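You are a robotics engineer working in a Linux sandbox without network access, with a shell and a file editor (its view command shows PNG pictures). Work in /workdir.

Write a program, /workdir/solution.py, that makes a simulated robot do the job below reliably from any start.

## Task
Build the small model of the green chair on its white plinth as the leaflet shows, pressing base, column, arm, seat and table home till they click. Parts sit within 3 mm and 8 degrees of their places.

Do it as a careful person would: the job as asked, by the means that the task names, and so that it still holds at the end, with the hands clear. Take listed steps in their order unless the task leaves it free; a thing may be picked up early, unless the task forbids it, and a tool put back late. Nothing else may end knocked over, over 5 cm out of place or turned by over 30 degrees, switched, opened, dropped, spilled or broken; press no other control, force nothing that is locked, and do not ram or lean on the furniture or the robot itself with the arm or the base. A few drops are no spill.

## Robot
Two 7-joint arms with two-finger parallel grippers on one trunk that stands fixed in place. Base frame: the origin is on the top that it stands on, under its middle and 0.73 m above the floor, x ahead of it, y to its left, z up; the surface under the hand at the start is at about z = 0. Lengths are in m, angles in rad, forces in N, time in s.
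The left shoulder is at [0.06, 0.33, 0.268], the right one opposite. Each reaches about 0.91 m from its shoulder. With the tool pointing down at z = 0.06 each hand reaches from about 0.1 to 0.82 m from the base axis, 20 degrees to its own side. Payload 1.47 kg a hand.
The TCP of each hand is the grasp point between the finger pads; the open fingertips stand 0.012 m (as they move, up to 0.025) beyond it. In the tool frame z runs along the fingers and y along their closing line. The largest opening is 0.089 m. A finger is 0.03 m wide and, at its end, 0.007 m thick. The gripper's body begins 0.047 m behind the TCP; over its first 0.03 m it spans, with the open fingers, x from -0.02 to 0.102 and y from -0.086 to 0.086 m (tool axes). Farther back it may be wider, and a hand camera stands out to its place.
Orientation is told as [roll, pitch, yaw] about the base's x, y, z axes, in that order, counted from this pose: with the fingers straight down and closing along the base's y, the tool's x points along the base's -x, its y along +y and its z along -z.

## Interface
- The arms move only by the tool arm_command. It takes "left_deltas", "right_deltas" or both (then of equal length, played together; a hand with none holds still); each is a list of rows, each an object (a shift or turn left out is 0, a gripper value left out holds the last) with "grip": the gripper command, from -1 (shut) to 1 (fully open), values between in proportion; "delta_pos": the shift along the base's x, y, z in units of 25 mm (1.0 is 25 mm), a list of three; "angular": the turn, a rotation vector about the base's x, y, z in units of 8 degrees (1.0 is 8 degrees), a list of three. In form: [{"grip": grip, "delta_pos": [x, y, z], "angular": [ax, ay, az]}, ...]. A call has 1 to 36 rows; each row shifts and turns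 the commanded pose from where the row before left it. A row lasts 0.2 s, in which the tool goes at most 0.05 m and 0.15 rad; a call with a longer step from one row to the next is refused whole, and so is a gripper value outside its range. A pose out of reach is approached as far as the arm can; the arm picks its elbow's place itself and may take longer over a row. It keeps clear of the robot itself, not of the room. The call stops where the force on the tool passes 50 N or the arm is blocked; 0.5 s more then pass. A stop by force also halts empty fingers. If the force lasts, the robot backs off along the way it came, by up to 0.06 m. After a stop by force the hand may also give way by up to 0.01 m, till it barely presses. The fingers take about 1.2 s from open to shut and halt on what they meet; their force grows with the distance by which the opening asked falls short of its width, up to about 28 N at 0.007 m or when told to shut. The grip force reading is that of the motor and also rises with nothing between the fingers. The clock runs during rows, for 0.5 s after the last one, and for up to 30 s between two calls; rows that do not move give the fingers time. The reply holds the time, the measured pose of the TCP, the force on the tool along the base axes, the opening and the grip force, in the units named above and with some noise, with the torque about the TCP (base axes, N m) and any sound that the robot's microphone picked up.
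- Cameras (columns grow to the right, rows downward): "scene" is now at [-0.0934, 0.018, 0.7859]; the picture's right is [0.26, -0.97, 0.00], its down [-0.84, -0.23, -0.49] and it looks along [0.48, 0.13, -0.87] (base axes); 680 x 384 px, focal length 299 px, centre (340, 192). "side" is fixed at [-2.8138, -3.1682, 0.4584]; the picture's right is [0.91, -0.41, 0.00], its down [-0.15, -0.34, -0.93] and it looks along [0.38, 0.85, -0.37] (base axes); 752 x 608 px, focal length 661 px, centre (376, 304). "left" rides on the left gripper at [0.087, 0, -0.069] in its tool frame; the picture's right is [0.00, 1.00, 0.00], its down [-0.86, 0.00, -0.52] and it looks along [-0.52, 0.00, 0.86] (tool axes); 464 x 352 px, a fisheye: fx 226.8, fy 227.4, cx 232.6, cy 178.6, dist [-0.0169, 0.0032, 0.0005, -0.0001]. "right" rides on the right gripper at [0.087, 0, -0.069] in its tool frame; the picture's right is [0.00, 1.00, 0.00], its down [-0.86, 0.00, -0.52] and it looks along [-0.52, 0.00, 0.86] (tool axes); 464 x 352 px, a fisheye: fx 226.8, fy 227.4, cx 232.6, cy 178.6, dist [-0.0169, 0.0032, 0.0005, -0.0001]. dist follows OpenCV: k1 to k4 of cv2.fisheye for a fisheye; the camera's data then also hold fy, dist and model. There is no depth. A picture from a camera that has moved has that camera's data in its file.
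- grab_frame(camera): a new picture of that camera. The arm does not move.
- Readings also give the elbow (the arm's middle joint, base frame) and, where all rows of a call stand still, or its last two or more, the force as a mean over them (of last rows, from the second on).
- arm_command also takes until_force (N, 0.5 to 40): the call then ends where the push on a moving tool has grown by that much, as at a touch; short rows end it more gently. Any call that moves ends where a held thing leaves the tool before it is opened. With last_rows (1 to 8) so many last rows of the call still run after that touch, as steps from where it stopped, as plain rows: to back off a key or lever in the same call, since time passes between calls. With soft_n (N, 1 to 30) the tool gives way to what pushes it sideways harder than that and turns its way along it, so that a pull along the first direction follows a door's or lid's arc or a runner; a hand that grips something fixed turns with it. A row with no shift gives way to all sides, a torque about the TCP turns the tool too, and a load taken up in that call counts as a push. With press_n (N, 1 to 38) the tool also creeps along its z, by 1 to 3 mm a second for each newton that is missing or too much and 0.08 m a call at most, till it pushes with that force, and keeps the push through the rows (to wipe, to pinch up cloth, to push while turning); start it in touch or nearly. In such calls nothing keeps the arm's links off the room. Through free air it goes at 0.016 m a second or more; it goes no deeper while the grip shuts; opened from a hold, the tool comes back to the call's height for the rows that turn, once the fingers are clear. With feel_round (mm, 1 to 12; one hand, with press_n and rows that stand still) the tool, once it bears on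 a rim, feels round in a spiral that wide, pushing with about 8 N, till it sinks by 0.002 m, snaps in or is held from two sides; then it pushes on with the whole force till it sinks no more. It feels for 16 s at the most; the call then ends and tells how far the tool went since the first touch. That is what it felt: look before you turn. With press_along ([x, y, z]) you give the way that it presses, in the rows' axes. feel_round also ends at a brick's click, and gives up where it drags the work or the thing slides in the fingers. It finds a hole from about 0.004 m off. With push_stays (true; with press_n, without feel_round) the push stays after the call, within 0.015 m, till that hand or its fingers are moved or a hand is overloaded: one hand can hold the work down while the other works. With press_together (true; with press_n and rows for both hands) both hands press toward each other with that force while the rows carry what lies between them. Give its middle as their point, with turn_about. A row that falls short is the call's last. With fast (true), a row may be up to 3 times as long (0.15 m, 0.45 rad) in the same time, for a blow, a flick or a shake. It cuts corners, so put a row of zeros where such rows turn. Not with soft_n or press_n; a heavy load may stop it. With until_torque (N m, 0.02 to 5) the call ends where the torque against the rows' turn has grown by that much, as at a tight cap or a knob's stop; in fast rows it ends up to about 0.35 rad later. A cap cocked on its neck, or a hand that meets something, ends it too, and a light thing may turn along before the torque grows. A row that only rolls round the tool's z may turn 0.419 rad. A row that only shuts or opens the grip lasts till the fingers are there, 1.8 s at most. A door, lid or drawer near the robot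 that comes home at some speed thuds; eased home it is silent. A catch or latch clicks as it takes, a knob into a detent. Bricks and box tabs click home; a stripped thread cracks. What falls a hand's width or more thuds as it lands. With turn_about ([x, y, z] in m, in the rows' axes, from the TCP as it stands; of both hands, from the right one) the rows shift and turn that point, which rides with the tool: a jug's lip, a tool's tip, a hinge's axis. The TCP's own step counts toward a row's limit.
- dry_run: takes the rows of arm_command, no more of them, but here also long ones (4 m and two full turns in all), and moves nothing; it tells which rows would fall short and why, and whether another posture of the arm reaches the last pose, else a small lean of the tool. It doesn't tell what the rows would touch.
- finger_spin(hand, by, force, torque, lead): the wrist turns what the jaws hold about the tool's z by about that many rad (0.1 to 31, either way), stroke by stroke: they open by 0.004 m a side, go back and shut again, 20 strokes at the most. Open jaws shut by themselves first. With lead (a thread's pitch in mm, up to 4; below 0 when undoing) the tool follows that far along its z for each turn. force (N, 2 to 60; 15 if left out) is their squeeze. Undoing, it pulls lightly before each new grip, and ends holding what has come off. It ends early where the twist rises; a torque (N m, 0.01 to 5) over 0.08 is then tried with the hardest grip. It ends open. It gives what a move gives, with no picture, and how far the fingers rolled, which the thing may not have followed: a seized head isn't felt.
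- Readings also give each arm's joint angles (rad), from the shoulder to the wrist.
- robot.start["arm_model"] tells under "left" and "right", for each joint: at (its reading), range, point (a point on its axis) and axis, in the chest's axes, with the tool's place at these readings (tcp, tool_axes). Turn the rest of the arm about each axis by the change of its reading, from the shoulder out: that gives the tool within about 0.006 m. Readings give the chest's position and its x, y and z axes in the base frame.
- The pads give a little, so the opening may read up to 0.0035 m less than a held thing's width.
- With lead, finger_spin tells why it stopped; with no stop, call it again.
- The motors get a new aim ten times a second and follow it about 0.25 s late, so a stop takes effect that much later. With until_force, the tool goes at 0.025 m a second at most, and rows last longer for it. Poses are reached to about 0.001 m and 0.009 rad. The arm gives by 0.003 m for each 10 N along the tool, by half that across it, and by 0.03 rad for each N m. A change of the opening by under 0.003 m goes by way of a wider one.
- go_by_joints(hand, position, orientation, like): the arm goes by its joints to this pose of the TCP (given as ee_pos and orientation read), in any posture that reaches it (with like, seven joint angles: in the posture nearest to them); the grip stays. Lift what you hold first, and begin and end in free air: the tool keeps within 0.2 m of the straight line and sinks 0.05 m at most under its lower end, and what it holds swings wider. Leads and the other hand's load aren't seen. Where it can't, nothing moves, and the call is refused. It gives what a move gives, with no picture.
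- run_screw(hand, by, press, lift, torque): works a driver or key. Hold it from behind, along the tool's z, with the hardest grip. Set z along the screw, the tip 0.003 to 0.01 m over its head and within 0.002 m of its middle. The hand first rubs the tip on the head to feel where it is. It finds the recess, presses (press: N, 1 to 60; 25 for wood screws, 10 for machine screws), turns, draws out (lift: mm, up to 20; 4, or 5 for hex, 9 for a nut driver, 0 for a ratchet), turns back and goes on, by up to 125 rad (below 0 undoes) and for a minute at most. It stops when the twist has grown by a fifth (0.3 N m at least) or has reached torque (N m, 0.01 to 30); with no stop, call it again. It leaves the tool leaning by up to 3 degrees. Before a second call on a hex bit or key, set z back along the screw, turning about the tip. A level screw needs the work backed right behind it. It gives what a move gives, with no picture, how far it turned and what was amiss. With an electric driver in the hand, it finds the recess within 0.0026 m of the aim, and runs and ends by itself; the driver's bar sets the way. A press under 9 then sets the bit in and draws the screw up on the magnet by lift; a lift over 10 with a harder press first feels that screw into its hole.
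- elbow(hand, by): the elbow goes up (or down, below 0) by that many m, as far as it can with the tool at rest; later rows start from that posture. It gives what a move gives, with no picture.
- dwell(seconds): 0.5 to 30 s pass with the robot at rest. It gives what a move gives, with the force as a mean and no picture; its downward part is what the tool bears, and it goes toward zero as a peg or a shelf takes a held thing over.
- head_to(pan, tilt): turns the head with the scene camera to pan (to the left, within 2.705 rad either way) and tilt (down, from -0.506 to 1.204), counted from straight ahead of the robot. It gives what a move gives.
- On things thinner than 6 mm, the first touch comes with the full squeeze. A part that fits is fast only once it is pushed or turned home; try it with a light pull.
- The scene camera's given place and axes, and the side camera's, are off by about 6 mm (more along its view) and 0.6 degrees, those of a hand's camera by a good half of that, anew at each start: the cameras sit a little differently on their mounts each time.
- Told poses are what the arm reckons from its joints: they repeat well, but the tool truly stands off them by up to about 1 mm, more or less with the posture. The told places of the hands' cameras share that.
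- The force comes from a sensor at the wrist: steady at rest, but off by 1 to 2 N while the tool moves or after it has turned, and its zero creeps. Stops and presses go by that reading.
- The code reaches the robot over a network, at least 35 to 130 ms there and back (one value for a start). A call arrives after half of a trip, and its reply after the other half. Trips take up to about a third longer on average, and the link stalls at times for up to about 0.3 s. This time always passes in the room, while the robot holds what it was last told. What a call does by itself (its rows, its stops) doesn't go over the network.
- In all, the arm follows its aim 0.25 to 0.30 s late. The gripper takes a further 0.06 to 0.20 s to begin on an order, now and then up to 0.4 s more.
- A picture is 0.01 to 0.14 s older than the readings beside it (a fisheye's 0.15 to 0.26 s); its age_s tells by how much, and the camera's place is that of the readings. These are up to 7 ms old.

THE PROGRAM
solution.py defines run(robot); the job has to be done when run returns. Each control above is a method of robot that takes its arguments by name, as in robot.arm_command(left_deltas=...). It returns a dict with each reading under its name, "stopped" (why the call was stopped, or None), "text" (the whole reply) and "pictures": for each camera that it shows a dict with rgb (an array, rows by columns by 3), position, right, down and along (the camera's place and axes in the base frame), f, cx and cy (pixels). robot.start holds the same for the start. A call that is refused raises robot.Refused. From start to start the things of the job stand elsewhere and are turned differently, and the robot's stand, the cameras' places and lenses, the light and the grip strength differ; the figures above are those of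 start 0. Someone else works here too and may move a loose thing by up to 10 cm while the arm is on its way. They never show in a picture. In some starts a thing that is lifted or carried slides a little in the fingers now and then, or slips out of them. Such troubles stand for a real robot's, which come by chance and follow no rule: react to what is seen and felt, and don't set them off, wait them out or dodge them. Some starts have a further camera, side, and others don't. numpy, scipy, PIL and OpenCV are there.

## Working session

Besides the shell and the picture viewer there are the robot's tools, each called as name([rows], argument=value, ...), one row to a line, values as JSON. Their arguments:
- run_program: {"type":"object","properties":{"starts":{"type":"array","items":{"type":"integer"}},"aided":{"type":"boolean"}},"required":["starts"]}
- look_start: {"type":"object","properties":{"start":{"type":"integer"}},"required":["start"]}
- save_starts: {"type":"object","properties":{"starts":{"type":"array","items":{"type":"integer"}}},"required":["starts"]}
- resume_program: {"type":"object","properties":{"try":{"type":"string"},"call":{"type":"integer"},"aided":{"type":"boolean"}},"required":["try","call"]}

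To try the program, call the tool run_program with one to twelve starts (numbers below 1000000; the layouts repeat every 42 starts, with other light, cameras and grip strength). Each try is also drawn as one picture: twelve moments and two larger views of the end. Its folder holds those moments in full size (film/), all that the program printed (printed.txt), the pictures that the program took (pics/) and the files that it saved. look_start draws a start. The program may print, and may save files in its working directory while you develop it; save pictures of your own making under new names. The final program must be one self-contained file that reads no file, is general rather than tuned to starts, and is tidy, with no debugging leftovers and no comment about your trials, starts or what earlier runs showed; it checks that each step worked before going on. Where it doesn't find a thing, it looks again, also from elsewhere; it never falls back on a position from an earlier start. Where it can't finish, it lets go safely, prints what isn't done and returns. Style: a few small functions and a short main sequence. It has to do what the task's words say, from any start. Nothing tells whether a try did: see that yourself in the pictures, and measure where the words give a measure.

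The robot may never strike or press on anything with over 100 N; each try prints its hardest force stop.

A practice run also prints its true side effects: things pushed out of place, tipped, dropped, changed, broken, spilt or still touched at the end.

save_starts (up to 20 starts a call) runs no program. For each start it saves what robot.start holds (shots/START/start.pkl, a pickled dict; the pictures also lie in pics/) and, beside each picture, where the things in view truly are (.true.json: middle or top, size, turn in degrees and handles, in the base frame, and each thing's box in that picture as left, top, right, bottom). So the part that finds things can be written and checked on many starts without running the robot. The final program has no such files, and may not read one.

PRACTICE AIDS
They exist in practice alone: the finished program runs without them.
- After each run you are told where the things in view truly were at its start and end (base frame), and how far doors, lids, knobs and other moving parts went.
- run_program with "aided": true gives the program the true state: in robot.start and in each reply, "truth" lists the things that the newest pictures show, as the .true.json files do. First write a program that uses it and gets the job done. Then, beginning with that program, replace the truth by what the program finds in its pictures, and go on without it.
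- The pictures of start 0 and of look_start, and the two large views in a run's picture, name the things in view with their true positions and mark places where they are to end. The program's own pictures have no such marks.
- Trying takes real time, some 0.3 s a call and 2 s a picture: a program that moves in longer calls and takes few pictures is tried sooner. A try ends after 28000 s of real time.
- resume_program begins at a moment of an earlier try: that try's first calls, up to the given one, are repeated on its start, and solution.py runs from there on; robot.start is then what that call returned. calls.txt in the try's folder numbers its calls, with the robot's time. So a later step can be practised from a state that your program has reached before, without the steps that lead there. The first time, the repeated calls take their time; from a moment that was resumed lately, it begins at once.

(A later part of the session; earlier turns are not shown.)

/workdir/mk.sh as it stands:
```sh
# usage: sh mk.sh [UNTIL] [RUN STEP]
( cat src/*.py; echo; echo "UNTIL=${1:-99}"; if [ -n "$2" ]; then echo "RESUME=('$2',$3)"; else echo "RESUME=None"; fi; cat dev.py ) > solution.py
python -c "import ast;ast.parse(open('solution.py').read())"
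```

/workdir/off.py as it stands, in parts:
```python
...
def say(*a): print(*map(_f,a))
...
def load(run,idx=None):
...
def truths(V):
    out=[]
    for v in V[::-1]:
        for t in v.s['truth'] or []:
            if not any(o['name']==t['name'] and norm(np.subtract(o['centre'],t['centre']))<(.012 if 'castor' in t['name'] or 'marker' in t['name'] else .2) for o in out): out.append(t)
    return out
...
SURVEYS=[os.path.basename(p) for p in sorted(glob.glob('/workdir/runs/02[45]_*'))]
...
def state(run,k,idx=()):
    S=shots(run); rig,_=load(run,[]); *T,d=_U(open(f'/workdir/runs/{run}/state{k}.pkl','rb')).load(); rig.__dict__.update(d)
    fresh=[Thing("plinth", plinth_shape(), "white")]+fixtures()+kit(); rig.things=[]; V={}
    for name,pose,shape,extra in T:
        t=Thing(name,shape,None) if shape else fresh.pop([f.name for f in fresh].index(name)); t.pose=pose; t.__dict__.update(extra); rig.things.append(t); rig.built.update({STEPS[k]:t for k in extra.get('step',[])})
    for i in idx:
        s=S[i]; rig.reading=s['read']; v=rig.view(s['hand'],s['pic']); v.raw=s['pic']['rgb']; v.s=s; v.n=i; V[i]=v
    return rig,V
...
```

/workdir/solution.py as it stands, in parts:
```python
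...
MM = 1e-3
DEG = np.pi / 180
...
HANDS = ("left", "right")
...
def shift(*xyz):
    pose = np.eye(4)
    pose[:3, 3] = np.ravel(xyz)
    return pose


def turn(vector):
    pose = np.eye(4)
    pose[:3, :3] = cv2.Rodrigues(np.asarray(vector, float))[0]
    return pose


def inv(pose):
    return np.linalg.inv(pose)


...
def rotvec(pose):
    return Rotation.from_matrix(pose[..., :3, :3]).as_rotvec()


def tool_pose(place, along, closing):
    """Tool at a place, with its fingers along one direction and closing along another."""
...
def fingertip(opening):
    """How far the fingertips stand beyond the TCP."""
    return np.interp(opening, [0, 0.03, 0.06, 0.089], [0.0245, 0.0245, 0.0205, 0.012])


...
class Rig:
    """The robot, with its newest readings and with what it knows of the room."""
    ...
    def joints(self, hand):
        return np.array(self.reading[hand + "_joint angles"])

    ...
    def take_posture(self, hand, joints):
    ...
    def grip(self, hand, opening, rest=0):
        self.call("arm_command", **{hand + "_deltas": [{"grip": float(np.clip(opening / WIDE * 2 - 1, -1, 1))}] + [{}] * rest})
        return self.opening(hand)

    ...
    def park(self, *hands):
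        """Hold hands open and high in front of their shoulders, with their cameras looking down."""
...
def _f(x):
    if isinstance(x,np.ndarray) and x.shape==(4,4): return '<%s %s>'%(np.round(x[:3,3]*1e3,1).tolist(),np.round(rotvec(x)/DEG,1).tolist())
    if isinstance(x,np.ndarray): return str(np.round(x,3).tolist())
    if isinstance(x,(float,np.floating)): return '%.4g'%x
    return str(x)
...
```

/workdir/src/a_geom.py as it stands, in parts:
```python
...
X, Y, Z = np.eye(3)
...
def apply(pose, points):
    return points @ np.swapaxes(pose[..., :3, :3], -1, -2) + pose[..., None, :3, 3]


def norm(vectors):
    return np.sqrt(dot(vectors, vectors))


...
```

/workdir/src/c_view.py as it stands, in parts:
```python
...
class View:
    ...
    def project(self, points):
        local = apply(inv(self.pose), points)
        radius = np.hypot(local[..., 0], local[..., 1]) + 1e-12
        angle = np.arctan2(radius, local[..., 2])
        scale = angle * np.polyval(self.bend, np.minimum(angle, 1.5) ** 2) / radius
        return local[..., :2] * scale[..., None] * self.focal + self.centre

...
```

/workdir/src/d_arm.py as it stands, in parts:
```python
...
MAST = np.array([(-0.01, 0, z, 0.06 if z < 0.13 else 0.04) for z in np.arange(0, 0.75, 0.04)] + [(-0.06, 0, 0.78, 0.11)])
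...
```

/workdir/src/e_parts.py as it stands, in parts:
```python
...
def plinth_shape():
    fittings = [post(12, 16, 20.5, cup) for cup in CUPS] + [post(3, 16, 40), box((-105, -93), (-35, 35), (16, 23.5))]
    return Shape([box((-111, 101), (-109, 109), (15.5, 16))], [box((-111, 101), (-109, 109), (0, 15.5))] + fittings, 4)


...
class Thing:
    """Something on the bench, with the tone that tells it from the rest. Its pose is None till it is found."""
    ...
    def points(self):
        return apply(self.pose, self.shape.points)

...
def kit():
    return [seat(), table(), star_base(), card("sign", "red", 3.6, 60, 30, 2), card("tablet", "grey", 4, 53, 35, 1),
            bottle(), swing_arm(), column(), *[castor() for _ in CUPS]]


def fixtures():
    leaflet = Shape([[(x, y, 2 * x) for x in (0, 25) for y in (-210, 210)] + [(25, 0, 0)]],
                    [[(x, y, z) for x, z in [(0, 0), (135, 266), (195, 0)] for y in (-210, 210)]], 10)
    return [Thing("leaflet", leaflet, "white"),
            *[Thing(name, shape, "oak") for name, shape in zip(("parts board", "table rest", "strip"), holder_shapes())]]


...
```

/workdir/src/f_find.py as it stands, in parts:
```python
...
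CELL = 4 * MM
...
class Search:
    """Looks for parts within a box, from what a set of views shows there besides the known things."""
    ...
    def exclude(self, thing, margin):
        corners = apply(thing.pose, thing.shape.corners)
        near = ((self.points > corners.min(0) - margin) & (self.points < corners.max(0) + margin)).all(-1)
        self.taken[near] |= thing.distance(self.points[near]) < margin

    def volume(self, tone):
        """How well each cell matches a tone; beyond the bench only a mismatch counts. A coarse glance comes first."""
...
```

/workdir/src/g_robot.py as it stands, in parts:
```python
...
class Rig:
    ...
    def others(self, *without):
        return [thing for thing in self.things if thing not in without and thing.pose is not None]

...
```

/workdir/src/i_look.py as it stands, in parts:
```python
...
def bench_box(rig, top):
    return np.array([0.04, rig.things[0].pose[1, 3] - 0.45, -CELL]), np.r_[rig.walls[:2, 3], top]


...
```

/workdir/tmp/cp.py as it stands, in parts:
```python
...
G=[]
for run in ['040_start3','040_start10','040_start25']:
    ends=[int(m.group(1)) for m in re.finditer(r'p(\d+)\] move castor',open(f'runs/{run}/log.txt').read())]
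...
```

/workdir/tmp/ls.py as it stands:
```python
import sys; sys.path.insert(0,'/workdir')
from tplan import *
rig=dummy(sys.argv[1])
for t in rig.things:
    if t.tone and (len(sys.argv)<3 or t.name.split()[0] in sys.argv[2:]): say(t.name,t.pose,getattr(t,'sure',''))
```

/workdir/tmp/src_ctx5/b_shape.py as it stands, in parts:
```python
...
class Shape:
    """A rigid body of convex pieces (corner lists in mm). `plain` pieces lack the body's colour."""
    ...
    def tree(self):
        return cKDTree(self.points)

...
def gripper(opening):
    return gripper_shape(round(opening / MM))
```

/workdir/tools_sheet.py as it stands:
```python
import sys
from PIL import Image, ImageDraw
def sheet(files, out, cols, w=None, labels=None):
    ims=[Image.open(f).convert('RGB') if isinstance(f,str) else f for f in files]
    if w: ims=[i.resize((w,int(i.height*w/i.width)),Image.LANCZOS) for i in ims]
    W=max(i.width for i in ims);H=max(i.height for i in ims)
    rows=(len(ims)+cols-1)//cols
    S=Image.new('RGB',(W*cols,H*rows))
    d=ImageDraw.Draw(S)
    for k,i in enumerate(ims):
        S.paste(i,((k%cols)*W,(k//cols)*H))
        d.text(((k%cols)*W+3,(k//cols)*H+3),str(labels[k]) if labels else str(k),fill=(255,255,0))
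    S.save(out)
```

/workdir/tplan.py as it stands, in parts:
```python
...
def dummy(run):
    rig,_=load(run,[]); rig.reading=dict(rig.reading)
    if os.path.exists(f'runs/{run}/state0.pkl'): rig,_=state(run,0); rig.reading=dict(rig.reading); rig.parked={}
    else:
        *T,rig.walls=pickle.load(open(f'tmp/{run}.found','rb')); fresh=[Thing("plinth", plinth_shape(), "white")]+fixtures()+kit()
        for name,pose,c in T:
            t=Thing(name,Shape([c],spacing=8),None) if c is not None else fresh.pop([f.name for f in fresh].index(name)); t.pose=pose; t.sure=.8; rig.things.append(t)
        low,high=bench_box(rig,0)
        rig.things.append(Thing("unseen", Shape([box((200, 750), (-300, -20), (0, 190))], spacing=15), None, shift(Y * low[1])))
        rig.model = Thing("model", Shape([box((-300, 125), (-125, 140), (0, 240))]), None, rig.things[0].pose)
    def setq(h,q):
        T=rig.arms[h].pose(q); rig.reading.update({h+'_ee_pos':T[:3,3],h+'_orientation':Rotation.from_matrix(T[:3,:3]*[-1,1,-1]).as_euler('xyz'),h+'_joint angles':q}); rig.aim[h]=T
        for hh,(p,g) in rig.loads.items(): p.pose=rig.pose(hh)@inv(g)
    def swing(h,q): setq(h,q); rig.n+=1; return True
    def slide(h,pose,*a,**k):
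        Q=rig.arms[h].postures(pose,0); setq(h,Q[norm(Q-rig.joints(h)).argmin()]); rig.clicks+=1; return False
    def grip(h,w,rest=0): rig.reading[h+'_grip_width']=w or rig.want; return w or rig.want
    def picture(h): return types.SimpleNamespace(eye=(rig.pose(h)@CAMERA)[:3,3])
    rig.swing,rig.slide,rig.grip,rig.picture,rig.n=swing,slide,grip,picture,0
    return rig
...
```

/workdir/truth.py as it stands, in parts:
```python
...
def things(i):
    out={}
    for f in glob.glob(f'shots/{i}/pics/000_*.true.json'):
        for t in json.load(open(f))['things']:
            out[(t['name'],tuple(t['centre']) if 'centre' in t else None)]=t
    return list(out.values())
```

```bash
cd /workdir && grep -h "POSTURE OFF" runs/04[23]_*/log.txt | sed -E "s/^\[[^]]*\] POSTURE OFF //; s/, / /g; s/([0-9]\.[0-9][0-9])[0-9]+/\1/g" | head -30; cat runs/04[23]_*/moves.txt | grep -c go_by_joints; grep -h refused runs/04[23]_*/log.txt | wc -l;  grep -h refused runs/04[23]_*/log.txt | sed -E "s/^\[[^]]*\] //; s/, / /g; s/([0-9]\.[0-9][0-9])[0-9]+/\1/g" | head -12 | cut -c1-230; sed -n 812,817p runs/043_start4/calls.txt | cut -c1-250
```

```text
right [-0.13 -0.21 0.10 1.66 0.13 1.27 1.50] [-0.47 -0.99 0.24 1.64 0.14 1.39 0.64] [0.48 -0.80 0.21 1.60 -0.66 1.58 1.21]
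left [-0.36 -0.84 0.00 2.62 -0.20 1.24 1.07] [-0.26 -1.49 -0.06 2.06 0.37 1.46 1.60] [-2.43 -0.79 -0.40 1.87 1.51 3.04 0.61]
left [-0.16 -0.51 0.15 1.74 0.08 1.55 0.00] [-0.34 -1.32 -0.24 1.69 0.23 1.9 -0.89] [-0.82 -0.6 -0.10 1.66 0.43 2.00 -0.80]
left [-0.39 -0.65 -0.00 2.02 0.35 1.77 1.71] [-0.28 -1.01 -0.11 2.00 0.20 1.90 2.32] [-1.0 -0.97 0.01 1.96 0.45 2.09 1.84]
left [0.53 -0.07 -0.48 2.56 -1.85 0.56 0.03] [0.15 0.01 0.40 1.66 -0.25 1.33 0.34] [0.73 0.01 -0.18 1.66 -0.24 1.33 0.33]
right [0.97 -0.32 -0.77 2.83 -1.25 0.43 -2.65] [1.78 -0.98 -0.38 1.87 -0.89 2.13 -2.93] [0.87 -0.25 -0.29 1.45 2.75 -1.62 -0.34]
right [1.13 0.25 0.17 1.6 -0.09 1.42 1.81] [-0.12 -0.03 0.17 1.21 0.01 1.87 -2.46] [0.33 -0.03 -0.27 1.21 -0.00 1.88 -2.44]
right [1.22 0.10 -0.62 2.35 1.65 0.54 1.02] [0.25 0.00 0.75 2.40 -0.34 0.32 -1.94] [0.94 0.00 0.05 2.40 -0.34 0.31 -1.95]
left [0.87 0.54 0.02 1.66 -0.01 0.93 0.27] [-0.16 -0.50 0.15 1.74 0.08 1.55 0.0] [0.87 0.54 0.02 1.66 -0.01 0.93 0.27]
left [0.30 -0.23 0.14 2.53 -0.56 0.94 -2.45] [1.23 0.22 0.00 2.18 -0.94 1.74 0.96] [0.51 -0.39 -0.11 2.67 -0.21 0.71 -1.66]
left [-0.81 -0.34 1.04 2.69 -0.01 1.01 -2.46] [1.17 0.07 0.10 2.11 -0.78 1.70 0.85] [0.31 -0.81 0.29 2.97 0.04 0.61 -0.95]
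4177
17
refused left [-0.21 -0.13 -0.02 2.06 0.47 1.51 0.94] [-0.28 -1.01 -0.11 2.00 0.20 1.90 2.32] it found no way there; nothing moved
refused left [-0.25 -0.30 -0.02 2.05 0.42 1.59 1.21] [-0.28 -1.01 -0.11 2.00 0.20 1.90 2.32] it found no way there; nothing moved
refused left [-0.31 -0.47 -0.01 2.03 0.38 1.69 1.47] [-0.28 -1.01 -0.11 2.00 0.20 1.90 2.32] it found no way there; nothing moved
refused right [1.24 1.04 -0.04 0.78 0.17 0.98 2.74] [1.21 0.48 0.18 1.24 -0.38 1.18 0.55] it found no way there; nothing moved
refused right [1.24 0.96 -0.01 0.83 0.08 1.03 2.38] [1.21 0.48 0.18 1.24 -0.38 1.18 0.55] it found no way there; nothing moved
refused right [1.23 0.85 0.02 0.95 -0.00 1.03 2.01] [1.21 0.48 0.18 1.24 -0.38 1.18 0.55] it found no way there; nothing moved
refused left [-0.15 -0.35 0.17 1.33 0.05 1.80 0.04] [0.53 -0.05 -0.39 1.45 0.91 1.12 0.39] it found no way there; nothing moved
refused left [-0.11 -0.27 0.12 1.35 0.31 1.64 0.10] [0.53 -0.05 -0.39 1.45 0.91 1.12 0.39] it found no way there; nothing moved
refused left [-0.08 -0.20 0.10 1.39 0.55 1.48 0.18] [0.53 -0.05 -0.39 1.45 0.91 1.12 0.39] it found no way there; nothing moved
refused left [1.27 -0.02 -0.08 2.58 -0.42 0.29 -2.38] [0.41 -0.42 0.32 1.45 -0.07 1.46 -1.20] it found no way there; nothing moved
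refused left [1.20 -0.09 -0.09 2.39 -0.38 0.49 -2.18] [0.41 -0.42 0.32 1.45 -0.07 1.46 -1.20] it found no way there; nothing moved
refused right [1.20 1.09 -0.00 0.69 0.14 1.02 2.71] [1.26 0.95 0.17 0.72 -0.19 1.27 0.71] it found no way there; nothing moved
812 1598.0 s go_by_joints
813 1601.0 s go_by_joints
814 1602.7 s go_by_joints
815 1604.5 s go_by_joints
816 1606.1 s go_by_joints
817 1607.2 s go_by_joints
```

```bash
cd /workdir && sh mk.sh && cat >> solution.py <<'E'
def _run(robot):
    rig=Rig(robot); rig.walls=np.array([[-1,0,0,.7],[0,-1,0,.85],[0,0,1,-.18]]); rig.park(*HANDS)
    A=np.array([0.30,-0.23,0.14,2.53,-0.56,0.94,-2.45]); B=np.array([1.23,0.22,0.00,2.18,-0.94,1.74,0.96])
    A2=np.array([-0.81,-0.34,1.04,2.69,-0.01,1.01,-2.46]); B2=np.array([1.17,0.07,0.10,2.11,-0.78,1.70,0.85])
    def go(q):
        t=rig.reading['clock']; ok=rig.take_posture('left',q); print(ok,_f(q),_f(rig.joints('left')-q),round(rig.reading['clock']-t,1),rig.reading['stopped'])
    for a,b in((A,B),(A2,B2)):
        go(a); go(b); print(rig.reading['text'][:200])
        go(a)
        for s in (.25,.5,.75,1): go(a+(b-a)*s)
E
```

```text
(no output)
```

run_program(starts=[9], aided=true)

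```text
start 9: the program ran to its end; ended at 50 s after 17 calls; force stops 0; side effects: none; picture: runs/044_start9/film.png
truly, at the start (base frame, m): model castor middle [0.152, 0.619, 0.011], turned 175.0 degrees; model castor middle [0.194, 0.574, 0.011], turned -32.0 degrees; model castor middle [0.158, 0.484, 0.011], turned 159.0 degrees; model castor middle [0.195, 0.626, 0.011], turned -91.0 degrees; model castor middle [0.259, 0.457, 0.024], turned -75.0 degrees; model tablet middle [0.233, 0.304, 0.03], turned -90.0 degrees; model bottle middle [0.284, 0.374, 0.023], turned -166.0 degrees; model sign middle [0.185, 0.304, 0.027], turned -90.0 degrees; model star base middle [0.424, 0.224, 0.022], turned -172.0 degrees; model column middle [0.326, 0.8, 0.051], turned -90.0 degrees; model swing arm middle [0.122, 0.724, 0.043], turned 44.0 degrees; model seat middle [0.532, 0.792, 0.06], turned 92.0 degrees; model table middle [0.167, 0.171, 0.02], turned -91.0 degrees; lamp post middle [0.434, -0.001, 0.097], turned -90.0 degrees; board marker middle [0.342, 0.061, 0.071], turned -90.0 degrees; board marker middle [0.342, 0.001, 0.071], turned -90.0 degrees
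truly, at the end (base frame, m): model castor middle [0.152, 0.619, 0.011], turned 175.0 degrees; model castor middle [0.194, 0.574, 0.011], turned -32.0 degrees; model castor middle [0.158, 0.484, 0.011], turned 159.0 degrees; model castor middle [0.195, 0.626, 0.011], turned -91.0 degrees; model castor middle [0.259, 0.457, 0.024], turned -75.0 degrees; model tablet middle [0.233, 0.304, 0.03], turned -90.0 degrees; model bottle middle [0.284, 0.374, 0.023], turned -166.0 degrees; model sign middle [0.185, 0.304, 0.027], turned -90.0 degrees; model star base middle [0.424, 0.224, 0.022], turned -172.0 degrees; model column middle [0.326, 0.8, 0.051], turned -90.0 degrees; model swing arm middle [0.122, 0.724, 0.043], turned 44.0 degrees; model seat middle [0.532, 0.792, 0.06], turned 92.0 degrees; model table middle [0.167, 0.171, 0.02], turned -91.0 degrees; board marker middle [0.342, 0.061, 0.071], turned -90.0 degrees; board marker middle [0.342, 0.001, 0.071], turned -90.0 degrees; lamp post middle [0.434, -0.001, 0.097], turned -90.0 degrees
True [0.3, -0.23, 0.14, 2.53, -0.56, 0.94, -2.45] [0.042, 0.001, -0.041, 0.001, -0.012, 0.001, 0.008] 3.8 None
True [1.23, 0.22, 0.0, 2.18, -0.94, 1.74, 0.96] [-0.057, 0.003, 0.061, 0.0, -0.008, 0.011, 0.01] 5.4 None
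clock: 17.5
left_ee_pos: [0.3597, 0.1023, 0.215]
left_orientation: [-1.302, -0.007, 2.506]
left_contact_force: [0.6, 0.6, -0.3]
left_torque: [0.08, -0.04, 0.06]
left_grip_width: 0.0887
left_grasp_forc
True [0.3, -0.23, 0.14, 2.53, -0.56, 0.94, -2.45] [0.021, 0.0, -0.021, 0.004, -0.011, -0.003, 0.01] 4.6 None
True [0.532, -0.118, 0.105, 2.442, -0.655, 1.14, -1.598] [-0.045, -0.002, 0.043, 0.005, 0.004, -0.007, -0.001] 1.7 None
True [0.765, -0.005, 0.07, 2.355, -0.75, 1.34, -0.745] [-0.212, -0.002, 0.209, 0.001, 0.001, -0.003, -0.002] 1.9 None
True [0.998, 0.108, 0.035, 2.268, -0.845, 1.54, 0.107] [-0.08, 0.0, 0.082, -0.001, -0.007, 0.005, 0.006] 1.7 None
True [1.23, 0.22, 0.0, 2.18, -0.94, 1.74, 0.96] [-0.057, 0.0, 0.061, 0.0, -0.008, 0.007, 0.009] 1.8 None
True [-0.81, -0.34, 1.04, 2.69, -0.01, 1.01, -2.46] [0.06, 0.036, -0.061, -0.002, -0.049, 0.002, 0.043] 4.6 None
True [1.17, 0.07, 0.1, 2.11, -0.78, 1.7, 0.85] [-0.111, -0.002, 0.113, 0.004, -0.005, 0.002, 0.002] 4.4 None
clock: 38.2
left_ee_pos: [0.3289, 0.068, 0.2494]
left_orientation: [-1.035, 0.004, 2.505]
left_contact_force: [0.4, 0.6, -0.4]
left_torque: [0.07, -0.06, 0.0]
left_grip_width: 0.0887
left_grasp_force:
True [-0.81, -0.34, 1.04, 2.69, -0.01, 1.01, -2.46] [0.066, 0.038, -0.068, -0.002, -0.049, 0.001, 0.046] 4.5 None
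True [-0.315, -0.238, 0.805, 2.545, -0.202, 1.182, -1.632] [0.046, 0.008, -0.046, 0.001, -0.012, 0.0, 0.009] 1.7 None
True [0.18, -0.135, 0.57, 2.4, -0.395, 1.355, -0.805] [0.021, 0.002, -0.02, 0.0, -0.003, -0.001, 0.002] 1.7 None
True [0.675, -0.033, 0.335, 2.255, -0.588, 1.527, 0.022] [-0.075, 0.005, 0.075, -0.005, 0.003, 0.004, 0.001] 1.7 None
True [1.17, 0.07, 0.1, 2.11, -0.78, 1.7, 0.85] [-0.084, 0.005, 0.085, -0.007, 0.0, 0.007, 0.002] 1.7 None
```

```bash
cd /workdir; python tmp/ls.py 043_start2 castor | head; OMP_NUM_THREADS=1 timeout 500 python why.py 043_start2:castor:3 043_start2:castor:4 | head; grep -l dry_run tmp/*.py *.py runs/*/solution.py 2>/dev/null | head; ls runs/038_start0 runs/039_start9 | head -30
```

```text
castor <[151.5, 335.2, 0.0] [0.0, 0.0, -18.6]> 0.8728
castor <[292.1, 324.0, 3.8] [-0.0, -0.0, -135.8]> 0.7711
castor <[187.3, 413.2, 0.0] [-0.0, -0.0, -83.7]> 0.9104
castor <[182.4, 116.8, 0.0] [0.0, -0.0, 131.3]> 0.939
castor <[233.4, 298.6, 15.5] [-0.3, 0.8, 42.2]> 0.7361
043_start2:castor:3 left bench 120 (0), things 719 (0), robot 311 (0), ik 910 (0), arm 286 (18), ends 100 (63), OK 2618 (0)
043_start2:castor:3 right bench 120 (0), things 719 (0), robot 342 (0), ik 17 (0), arm 820 (18), ends 140 (48), OK 2906 (0)
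043_start2:castor:4 left bench 87 (0), things 1340 (0), ik 3492 (0), arm 341 (18), own 2 (-1), ends 124 (76), OK 1478 (0)
043_start2:castor:4 right bench 87 (0), things 1340 (0), robot 1222 (0), ik 939 (0), arm 523 (18), ends 114 (69), OK 2639 (0)
exp.py
runs/031_start0/solution.py
runs/032_start0/solution.py
runs/039_start9/solution.py
runs/038_start0:
calls.txt
film
film.png
log.txt
moves.txt
pics
printed.txt
shots.pkl
solution.py
state10.pkl
state11.pkl
state12.pkl
state7.pkl
state8.pkl
state9.pkl

runs/039_start9:
calls.txt
dry.pkl
film
film.png
log.txt
moves.txt
pics
printed.txt
shots.pkl
solution.py
```

```bash
cd /workdir && OMP_NUM_THREADS=1 timeout 500 python why.py 043_start2:castor:0 | head; sed -n '/^def _run/,$p' runs/039_start9/solution.py | head -40; python - <<'E'
import pickle
d=pickle.load(open('/workdir/runs/039_start9/dry.pkl','rb')); print(len(d)); print(str(d[0])[:1200])
E
```

```text
043_start2:castor:0 left bench 120 (0), things 190 (0), ik 4083 (0), arm 343 (18), own 328 (-6)
043_start2:castor:0 right bench 120 (0), things 190 (0), robot 4754 (-6)
240
{'hand': 'left', 'base': array([0.06, 0.33, 0.  ]), 'T0': array([[ 0.55474989,  0.81957273,  0.14336353,  0.12691021],
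       [ 0.66145932, -0.53895583,  0.52153445,  0.1204218 ],
       [ 0.50470202, -0.19449204, -0.84109971,  0.04945258],
       [ 0.        ,  0.        ,  0.        ,  1.        ]]), 'd': array([ 0.30413732, -0.9526282 ,  0.        ]), 'w': 0.0296, 'r': {'stopped': None, 'text': "left hand would fall short: row 31, 32, 33, 34, 35, 36 (row 31: the arm would meet the robot's body; short by 0.006 m and 0.0 rad; no clear posture reaches the last pose from here)", 'left hand would fall short': "row 31, 32, 33, 34, 35, 36 (row 31: the arm would meet the robot's body; short by 0.006 m and 0.0 rad; no clear posture reaches the last pose from here)"}, 'q': {'left': array([-0.068, -0.501,  0.103,  1.738,  0.037,  1.553,  0.035]), 'right': array([-0.129, -0.496,  0.01 ,  1.738,  0.051,  1.553, -0.113])}}
```

```bash
cd /workdir && sh mk.sh && cat >> solution.py <<'E'
import re
def _run(robot):
    rig=Rig(robot); rig.walls=np.array([[-1,0,0,.7],[0,-1,0,.58],[0,0,1,-.18]]); rig.park(*HANDS); OUT=[]
    base=np.array([.06,.33,0])
    for hand in HANDS[::-1]:
      for w,h in((21.7,9),(9.4,19)):
        rig.grip(hand,w*MM)
        for lean_,az,flip in itertools.product((10,20,30,45,60),(0,-30,-60,30),(1,-1)):
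            # grasp in castor frame; the hand leans outward (+x), pads' edge toward the base
            p=tool_pose(Z*h*MM,-Z*np.cos(lean_*DEG)-X*np.sin(lean_*DEG),Y)
            sgn=np.sign(p[0,0]); tool=p@shift(sgn*11*MM,0,1.5*MM-fingertip(w*MM)); tool=turn(Z*az*DEG)@(tool*[flip,flip,1,1])
            T=shift(base+X*.14)@tool; cur=rig.aim[hand]; mid=shift(.12,0,.08)@T
            rv=rotvec(mid@inv(cur))
            rows=[{'delta_pos':((mid-cur)[:3,3]/.025).tolist(),'angular':(rv/(8*DEG)).tolist()},{'delta_pos':((T-mid)[:3,3]/.025).tolist()}]+[{'delta_pos':[-.08,0,0]}]*34
            r=robot.dry_run(**{hand+'_deltas':rows}); m=re.search(r'\(row (\d+): ([^;]*); short by ([\d.]+)',r['text'])
            d=70 if not m else 140-2*(int(m[1])-2)+float(m[3])*1e3
            OUT.append(dict(hand=hand,w=w,lean=lean_,az=az,flip=flip,tool=tool,text=r['text'],d=d,row=m and int(m[1]),why=m and m[2]))
    pickle.dump(OUT,open('dry.pkl','wb'))
E
```

```text
(no output)
```

run_program(starts=[2], aided=true)

```text
start 2: the program ran to its end; ended at 30 s after 166 calls; force stops 0; side effects: none; picture: runs/045_start2/film.png
truly, at the start (base frame, m): model castor middle [0.182, 0.116, 0.011], turned 51.0 degrees; model castor middle [0.152, 0.335, 0.011], turned 53.0 degrees; model castor middle [0.292, 0.324, 0.011], turned -149.0 degrees; model castor middle [0.234, 0.299, 0.025], turned -171.0 degrees; model castor middle [0.188, 0.413, 0.011], turned 115.0 degrees; model tablet middle [0.209, 0.01, 0.03], turned -92.0 degrees; model bottle middle [0.153, 0.262, 0.023], turned 62.0 degrees; model sign middle [0.161, 0.011, 0.027], turned -92.0 degrees; model star base middle [0.471, -0.108, 0.022], turned -178.0 degrees; model column middle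 [0.336, 0.536, 0.051], turned -95.0 degrees; model swing arm middle [0.281, 0.43, 0.056], turned -95.0 degrees; model seat middle [0.422, 0.342, 0.069], turned 165.0 degrees; model table middle [0.133, -0.106, 0.019], turned -8.0 degrees; leaflet middle [0.635, 0.204, 0.133], turned -90.0 degrees; board marker middle [0.342, -0.239, 0.071], turned -90.0 degrees; model parts board middle [0.367, 0.463, 0.014], turned -95.0 degrees
truly, at the end (base frame, m): model castor middle [0.182, 0.116, 0.011], turned 51.0 degrees; model castor middle [0.152, 0.335, 0.011], turned 53.0 degrees; model castor middle [0.292, 0.324, 0.011], turned -149.0 degrees; model castor middle [0.234, 0.299, 0.025], turned -171.0 degrees; model castor middle [0.188, 0.413, 0.011], turned 115.0 degrees; model tablet middle [0.209, 0.01, 0.03], turned -92.0 degrees; model bottle middle [0.153, 0.262, 0.023], turned 62.0 degrees; model sign middle [0.161, 0.011, 0.027], turned -92.0 degrees; model star base middle [0.471, -0.108, 0.022], turned -178.0 degrees; model column middle [0.336, 0.536, 0.051], turned -95.0 degrees; model swing arm middle [0.281, 0.43, 0.056], turned -95.0 degrees; model seat middle [0.422, 0.342, 0.069], turned 165.0 degrees; model table middle [0.133, -0.106, 0.019], turned -8.0 degrees; lamp post middle [0.434, -0.301, 0.097], turned -90.0 degrees
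```

```bash
cd /workdir && cat > tmp/dry2.py <<'E'
import sys; sys.path.insert(0,'/workdir')
from off import *
D=pickle.load(open('runs/045_start2/dry.pkl','rb')); rig,_=load('043_start2',[]); S=rig.arms['left'].body[:6]
for hand in HANDS[::-1]:
  for w in (21.7,9.4):
    for l in (10,20,30,45,60):
        o=[]
        for d in D:
            if (d['hand'],d['w'],d['lean'])==(hand,w,l):
                T=shift(.06+d['d']*MM,.33,0)@d['tool']; g=gripper(w*MM).tree.query(apply(inv(T),S[:,:3]))[0]-S[:,3]
                o.append('   --    ' if d['row'] and d['row']<3 else '%3d%s(%2d,%d)'%(d['d'],'' if d['why'] and 'body' in d['why'] else '*',g.min()*1e3,g.argmin()))
        print(hand[0],w,l,' '.join(o))
print(collections.Counter(d['why'] for d in D))
E
python tmp/dry2.py
```

```text
r 21.7 10    --        --        --     104(16,2) 121(27,1) 115(21,1)    --        --    
r 21.7 20    --        --     126(19,3)  87(15,0) 111(27,1) 102(19,1)    --        --    
r 21.7 30    --        --     106(18,3)  82(11,0)  99(19,3)  94(16,0)    --        --    
r 21.7 45    --        --      76( 6,0)  70*( 0,0)  86( 9,0)  86( 9,0)    --        --    
r 21.7 60    --        --      70*( 1,0)  70*( 1,0)  70*(-4,0)  70*(-4,0)    --        --    
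r 9.4 10    --        --        --     104(18,2) 120(25,2) 113(18,2)    --        --    
r 9.4 20    --        --     126(18,3)  89(22,2) 110(24,2) 102(17,2)    --        --    
r 9.4 30    --        --     106(18,3)  86(21,0)  99(19,3)  93(21,2)    --        --    
r 9.4 45    --        --      82(19,0)  82(18,0)  90(22,0)  90(22,0)    --        --    
r 9.4 60    --        --      70*( 9,0)  70*( 9,0)  84(17,0)  84(17,0)    --        --    
l 21.7 10    --     114*(33,2)    --     120*(32,2)    --     138(43,1) 137(17,2) 122(34,2)
l 21.7 20 128(21,3)  79(15,0) 125(18,3)  87(15,0) 118*(33,1) 102(19,1) 123(16,3)  86(14,0)
l 21.7 30 103(19,3)  70*( 7,0) 105(17,3)  82(11,0)  98(18,3)  93(15,0) 105(17,3)  82(11,0)
l 21.7 45  70*( 8,0)  70*( 8,0)  75( 5,0)  70*( 0,0)  86( 9,0)  86( 9,0)  76( 6,0)  70*( 0,0)
l 21.7 60  70*( 9,0)  70*( 9,0)  70*( 1,0)  70*( 1,0)  70*(-4,0)  70*(-4,0)  70*( 1,0)  70*( 1,0)
l 9.4 10    --     108*(29,2)    --     113*(27,2)    --     130*(34,2) 137(15,3) 118(32,2)
l 9.4 20 128(20,3)  83(21,0) 125(17,3)  88(21,2) 116*(30,2) 101(16,2) 123(15,3)  88(21,2)
l 9.4 30 103(19,3)  80(19,0) 105(17,3)  86(21,0)  98(18,3)  92(20,2) 105(17,3)  86(21,0)
l 9.4 45  76(16,0)  76(16,0)  81(18,0)  81(17,0)  89(21,0)  89(21,0)  81(18,0)  81(17,0)
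l 9.4 60  70*(12,0)  70*(12,0)  70*( 9,0)  70*( 9,0)  84(17,0)  84(17,0)  70*( 9,0)  70*( 9,0)
Counter({"the arm would meet the robot's body": 83, 'the arm is stretched': 36, None: 26, 'joint 4, 7 at its end (1 is at the shoulder)': 5, 'joint 7 at its end (1 is at the shoulder)': 4, 'joint 4 at its end (1 is at the shoulder)': 3, 'joint 2, 4 at its end (1 is at the shoulder)': 3})
```

```bash
cd /workdir && grep -n "dry_run" -B12 -A4 runs/039_start9/solution.py | tail -20 | cut -c1-260; cat > tmp/dry3.py <<'E'
import sys,re; sys.path.insert(0,'/workdir')
from off import *
rig,_=load('043_start2',[]); R=[]
for d in pickle.load(open('runs/039_start9/dry.pkl','rb')):
    m=re.search(r'\(row (\d+): ([^;]*); short by ([\d.]+)',d['r']['text'])
    if m and 'body' in m[2] and int(m[1])>2: R.append((d['hand'],d['base'],d['T0'],d['d'],d['w'],int(m[1]),float(m[3])))
print(len(R),collections.Counter((r[0],tuple(r[1].round(2)),round(r[4],2)) for r in R))
E
python tmp/dry3.py | cut -c1-900
```

```text
1714-    for hand in HANDS:
1715-        for base in ([.06,.33,0],[.06,-.33,0],[-.01,0,0]):
1716-            base=np.array(base); n=0
1717-            for _ in range(3000):
1718-                az=RANDOM.uniform(-1.3,1.3); d=np.array([np.cos(az),np.sin(az),0]); 
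1719-                if base[1]*d[1]>.1: continue
1720-                Rm=turn(RANDOM.normal(0,.35,3)*(X+Y))@pointing_down((0,0,0),RANDOM.uniform(-np.pi,np.pi))
1721-                T0=shift(base+d*.22+Z*RANDOM.uniform(.03,.05))@Rm; T1=shift(-d*.1)@T0
1722-                if not len(rig.arms[hand].postures(T0,.2)) or not len(rig.arms[hand].postures(T1,.2)): continue
1723-                A=rig.pose(hand); sw=rotvec(T0@inv(A))
1724-                rows=[{"delta_pos":((T0-A)[:3,3]/.025).tolist(),"angular":(sw/(8*DEG)).tolist()}]+[{"delta_pos":(-d*.004/.025).tolist()}]*35
1725-                if n%20==0: rig.grip(hand,(.03,.015)[n//20%2])
1726:                try: r=robot.dry_run(**{hand+'_deltas':rows})
1727-                except robot.Refused as e: r={'text':'REF '+str(e)}
1728-                out.append(dict(hand=hand,base=base,T0=T0,d=d,w=rig.opening(hand),r={k:v for k,v in r.items() if k not in('pictures','truth')},q={h:rig.joints(h) for h in HANDS})); n+=1
1729-                if n==40: break
1730-    pickle.dump(out,open('dry.pkl','wb'))
167 Counter({('left', (np.float64(0.06), np.float64(0.33), np.float64(0.0)), 0.03): 20, ('right', (np.float64(0.06), np.float64(-0.33), np.float64(0.0)), 0.03): 20, ('left', (np.float64(0.06), np.float64(0.33), np.float64(0.0)), 0.01): 19, ('right', (np.float64(0.06), np.float64(-0.33), np.float64(0.0)), 0.01): 18, ('left', (np.float64(-0.01), np.float64(0.0), np.float64(0.0)), 0.03): 14, ('left', (np.float64(-0.01), np.float64(0.0), np.float64(0.0)), 0.01): 14, ('right', (np.float64(-0.01), np.float64(0.0), np.float64(0.0)), 0.01): 14, ('right', (np.float64(0.06), np.float64(0.33), np.float64(0.0)), 0.03): 10, ('right', (np.float64(0.06), np.float64(0.33), np.float64(0.0)), 0.01): 10, ('right', (np.float64(-0.01), np.float64(0.0), np.float64(0.0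)), 0.03): 10, ('left', (np.float64(0.06), np.float64(-0.33), np.float64(0.0)), 0.03): 9, ('left', (np.float64(0.06), np.float64(-0.33), np.floa
```

```bash
cd /workdir && cat > tmp/dry3.py <<'E'
import sys,re; sys.path.insert(0,'/workdir')
from off import *
rig,_=load('043_start2',[]); R=[]
for d in pickle.load(open('runs/039_start9/dry.pkl','rb')):
    m=re.search(r'\(row (\d+): ([^;]*); short by ([\d.]+)',d['r']['text'])
    if m and 'body' in m[2] and int(m[1])>2: R.append(('old',d['hand'],d['base'],shift(-d['d']*(.004*(int(m[1])-1)-float(m[3])))@d['T0'],d['w']))
for d in pickle.load(open('runs/045_start2/dry.pkl','rb')):
    if d['row'] and d['row']>2 and 'body' in d['why']: R.append(('new',d['hand'],np.array([.06,.33,0]),shift(.06+d['d']*MM,.33,0)@d['tool'],d['w']*MM))
if __name__=='__main__':
  T=collections.defaultdict(list)
  for src,h,b,P_,w in R:
    S=MAST if b[1]==0 else rig.arms['left' if b[1]>0 else 'right'].body[:6]
    g=gripper(w); dd,i=g.tree.query(apply(inv(P_),S[:,:3])); dd-=S[:,3]; k=dd.argmin(); p=g.points[i[k]]*1e3
    part='tip' if p[2]>-20 else 'knuckle' if p[2]>-62 and abs(p[0])<14 else 'camera' if p[0]>60 else 'back' if p[0]<-50 else 'body' if p[2]>-112 else 'wrist'
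    T[src,'mast' if b[1]==0 else 'base',part,k].append(dd[k]*1e3)
  for k,v in sorted(T.items()): print(k,len(v),np.percentile(v,[0,50,100]).round())
E
python tmp/dry3.py | cut -c1-900
```

```text
('new', 'base', 'back', np.int64(2)) 7 [17. 21. 34.]
('new', 'base', 'body', np.int64(1)) 6 [19. 24. 43.]
('new', 'base', 'body', np.int64(2)) 7 [17. 20. 25.]
('new', 'base', 'camera', np.int64(2)) 1 [18. 18. 18.]
('new', 'base', 'camera', np.int64(3)) 21 [15. 18. 21.]
('new', 'base', 'tip', np.int64(0)) 37 [ 6. 17. 22.]
('old', 'base', 'back', np.int64(2)) 1 [20. 20. 20.]
('old', 'base', 'back', np.int64(3)) 2 [12. 15. 18.]
('old', 'base', 'body', np.int64(1)) 2 [20. 27. 34.]
('old', 'base', 'body', np.int64(2)) 23 [ 7. 20. 35.]
('old', 'base', 'body', np.int64(3)) 1 [30. 30. 30.]
('old', 'base', 'camera', np.int64(2)) 9 [11. 18. 20.]
('old', 'base', 'camera', np.int64(3)) 19 [ 6. 17. 73.]
('old', 'base', 'knuckle', np.int64(1)) 1 [37. 37. 37.]
('old', 'base', 'knuckle', np.int64(2)) 18 [10. 24. 35.]
('old', 'base', 'tip', np.int64(0)) 32 [15. 27. 37.]
('old', 'base', 'tip', np.int64(1)) 7 [23. 28. 37.]
('old', 'mast', 'back', np.int64(3)) 8 [-43. -36. -15.]
('old', 'mast', 'body', np.int64(2)) 6 [-27. -24.  -3.]
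('old', 'mast', 'body', np.int64(3)) 9 [-39. -22.  -2.]
('old', 'mast', 'camera', np.int64(3)) 6 [-46. -34.   9.]
('old', 'mast', 'knuckle', np.int64(2)) 10 [-22. -17.  -8.]
('old', 'mast', 'knuckle', np.int64(3)) 6 [-15.  -3.   1.]
('old', 'mast', 'tip', np.int64(1)) 4 [1. 2. 6.]
('old', 'mast', 'wrist', np.int64(3)) 3 [-29.  -6.  -4.]
```

```bash
cd /workdir && cat > tmp/cs1.py <<'E'
# blob ranking of castors for alternative tones
import sys; sys.path.insert(0,'/workdir')
from off import *
import off
RUNS=[r for r in sorted(os.listdir('runs')) if r[:3] in('042','043') and os.path.exists(f'runs/{r}/state0.pkl')]+[r for r in SURVEYS+['040_start1','040_start25','040_start3'] if os.path.exists(f'tmp/{r}.found')]
def get(run):
    if run[:3] in('042','043'): rig,V=state(run,0,range(24)); V=list(V.values())
    else:
        rig,V=load(run,range(24)); *T,rig.walls=pickle.load(open(f'tmp/{run}.found','rb')); fresh=[Thing("plinth", plinth_shape(), "white")]+fixtures()+kit()
        for name,pose,c in T:
            t=Thing(name,Shape([c],spacing=8),None) if c is not None else fresh.pop([f.name for f in fresh].index(name)); t.pose=pose; rig.things.append(t)
    TR=[np.array(t['centre']) for t in truths(V) if t['name'].endswith('castor')]
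    return rig,V,TR
_t=tones
def variants(rgb):
    m=_t(rgb); k=cv2.getStructuringElement(cv2.MORPH_ELLIPSE,(5,5))
    m['closed']=cv2.morphologyEx(m['black'].astype(np.float32),cv2.MORPH_CLOSE,k)
    m['dclosed']=cv2.morphologyEx(m['dark'].astype(np.float32),cv2.MORPH_CLOSE,k)
    return m
if __name__=='__main__':
  off.__dict__['tones']=variants
  for run in RUNS[int(sys.argv[1])::2]:
    rig,V,TR=get(run); cs=[t for t in rig.things if t.name=='castor']; low,high=bench_box(rig,.104)
    S=Search(V,low,high,rig.others(*cs),rig.walls); o=[]
    for t in rig.others(*cs):
        if isinstance(t,Part): S.exclude(t,.005)
    for tone in('black','closed','dark','dclosed'):
        vol=S.volume(tone); vol-=ndimage.grey_opening(np.where(S.taken,1,vol),(7,7,1),mode='nearest')*~S.taken
        w=[ndimage.gaussian_filter(np.maximum(vol,0),s*cs[0].shape.radius/CELL,truncate=2.5,mode='nearest') for s in(.4,1)]; w=w[0]-.8*w[1]
        pk=np.argwhere((w==ndimage.maximum_filter(w,5))&(w>.01)); P_=S.points[tuple(pk.T)]; W=w[tuple(pk.T)]; D=cdist(P_,TR)
        tr=[W[D[:,j]<.013].max(initial=0) for j in range(len(TR))]; f=np.where(D.min(1)>.025,W,0)
        o.append('%.2f/%.2f%s'%(min(tr),f.max(),(P_[f.argmax()]*1e3).round().astype(int).tolist() if f.max()>.6*min(tr) else ''))
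    print(run,len(TR),' | '.join(o),flush=True)
E
for k in 0 1; do OMP_NUM_THREADS=1 timeout 560 python tmp/cs1.py $k > tmp/cs1_$k.txt 2>&1 & done; wait; cat tmp/cs1_?.txt | sed 's/, / /g' | cut -c1-170 | head -40
```

```text
042_start10 5 0.34/0.08 | 0.41/0.10 | 0.42/0.13 | 0.44/0.14
042_start34 5 0.31/0.07 | 0.39/0.08 | 0.40/0.12 | 0.42/0.14
042_start7 5 0.27/0.15 | 0.31/0.15 | 0.33/0.26[564 -1 68] | 0.35/0.27[564 -1 68]
043_start1 5 0.24/0.19[72 6 100] | 0.29/0.19[72 6 100] | 0.32/0.20[72 6 100] | 0.33/0.20
043_start14 5 0.27/0.17[72 -6 104] | 0.29/0.17 | 0.33/0.17 | 0.34/0.17
043_start26 5 0.32/0.11 | 0.35/0.11 | 0.38/0.12 | 0.38/0.12
043_start40 5 0.27/0.12 | 0.33/0.12 | 0.38/0.13 | 0.39/0.13
024_start24 5 0.24/0.08 | 0.27/0.09 | 0.30/0.14 | 0.32/0.15
024_start9 5 0.22/0.03 | 0.24/0.04 | 0.27/0.12 | 0.28/0.12
025_start15 5 0.24/0.06 | 0.27/0.07 | 0.29/0.30[424 174 20] | 0.30/0.34[424 174 20]
025_start23 5 0.31/0.09 | 0.36/0.09 | 0.38/0.26[432 178 24] | 0.39/0.27[436 178 20]
025_start30 5 0.30/0.09 | 0.36/0.09 | 0.37/0.22 | 0.40/0.22
025_start39 5 0.33/0.04 | 0.38/0.04 | 0.39/0.11 | 0.40/0.12
025_start75 5 0.22/0.18[72 -10 104] | 0.27/0.19[72 -10 104] | 0.38/0.18 | 0.38/0.19
042_start25 5 0.31/0.13 | 0.36/0.14 | 0.38/0.24[344 223 20] | 0.39/0.24[344 223 20]
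042_start4 5 0.24/0.11 | 0.35/0.12 | 0.37/0.16 | 0.39/0.17
042_start8 5 0.30/0.14 | 0.34/0.15 | 0.36/0.14 | 0.37/0.17
043_start12 5 0.26/0.11 | 0.31/0.11 | 0.35/0.33[344 145 24] | 0.36/0.34[344 145 24]
043_start2 5 0.25/0.06 | 0.29/0.07 | 0.30/0.18[404 254 32] | 0.31/0.19
043_start4 5 0.28/0.15 | 0.35/0.15 | 0.36/0.15 | 0.39/0.16
024_start10 5 0.37/0.09 | 0.44/0.10 | 0.45/0.13 | 0.47/0.14
024_start5 5 0.30/0.38[332 90 20] | 0.37/0.33[332 90 20] | 0.39/0.42[328 94 20] | 0.41/0.34[332 90 20]
025_start13 5 0.30/0.21[72 -14 96] | 0.34/0.22[72 -14 96] | 0.36/0.21 | 0.37/0.23[432 278 24]
025_start21 5 0.21/0.12 | 0.25/0.13 | 0.28/0.15 | 0.29/0.16
025_start25 5 0.31/0.14 | 0.35/0.15 | 0.38/0.23[348 224 20] | 0.39/0.23
025_start36 5 0.35/0.12 | 0.40/0.12 | 0.42/0.15 | 0.43/0.16
025_start48 5 0.30/0.20[72 -14 104] | 0.33/0.25[68 -18 96] | 0.37/0.21 | 0.38/0.25[68 -18 96]
```

```bash
cd /workdir && cat > tmp/ih.py <<'E'
import sys; sys.path.insert(0,'/workdir')
from off import *
run=sys.argv[1]; name=sys.argv[2]; idx=[int(a) for a in sys.argv[3:]]
rig,V=state(run,0,idx); ims=[]
for v in V.values():
    r=v.s['read']; h=min(HANDS,key=lambda h:r[h+'_grip_width']); p=np.array(r[h+'_ee_pos']); rig.reading=r; p=apply(rig.pose(h),Z[None]*.022)
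    uv=v.project(p)[0]; k=norm(p[0]-v.eye)/227; k=.34/.075/1e-3*k*1e-3*1000/1000*1000/1000; k=340/(.075/(norm(p[0]-v.eye)/227))
    im=cv2.warpAffine(v.raw,np.array([[k,0,170-k*uv[0]],[0,k,170-k*uv[1]]]),(340,340),flags=cv2.INTER_CUBIC)
    ims.append(Image.fromarray((255*(im/np.percentile(im,99.5)).clip(0,1)**.7).astype(np.uint8)[::-1,::-1]))
    c=[t for t in v.s['truth'] or [] if t['name'].endswith(name)]
    if c: c=min(c,key=lambda c:norm(c['centre']-p[0])); say(v.n,v.s['hand'],h,r[h+'_grip_width'],apply(inv(rig.pose(h)),np.array([c['centre']]))*1e3,c['tilt'])
sheet(ims,'tmp/a.png',4)
E
python tmp/ih.py 043_start2 castor 109 110 111 112 113
```

```text
109 right right 0.0267 [[6.666, 0.351, 68.834]] 16
110 right right 0.0165 [[6.551, -0.398, 19.243]] 5
111 right right 0.0165 [[6.498, -0.685, 18.765]] 6
112 left right 0.0165 [[6.513, -0.677, 18.863]] 6
113 right right 0.0165 [[7.325, -0.403, 19.218]] 6
```

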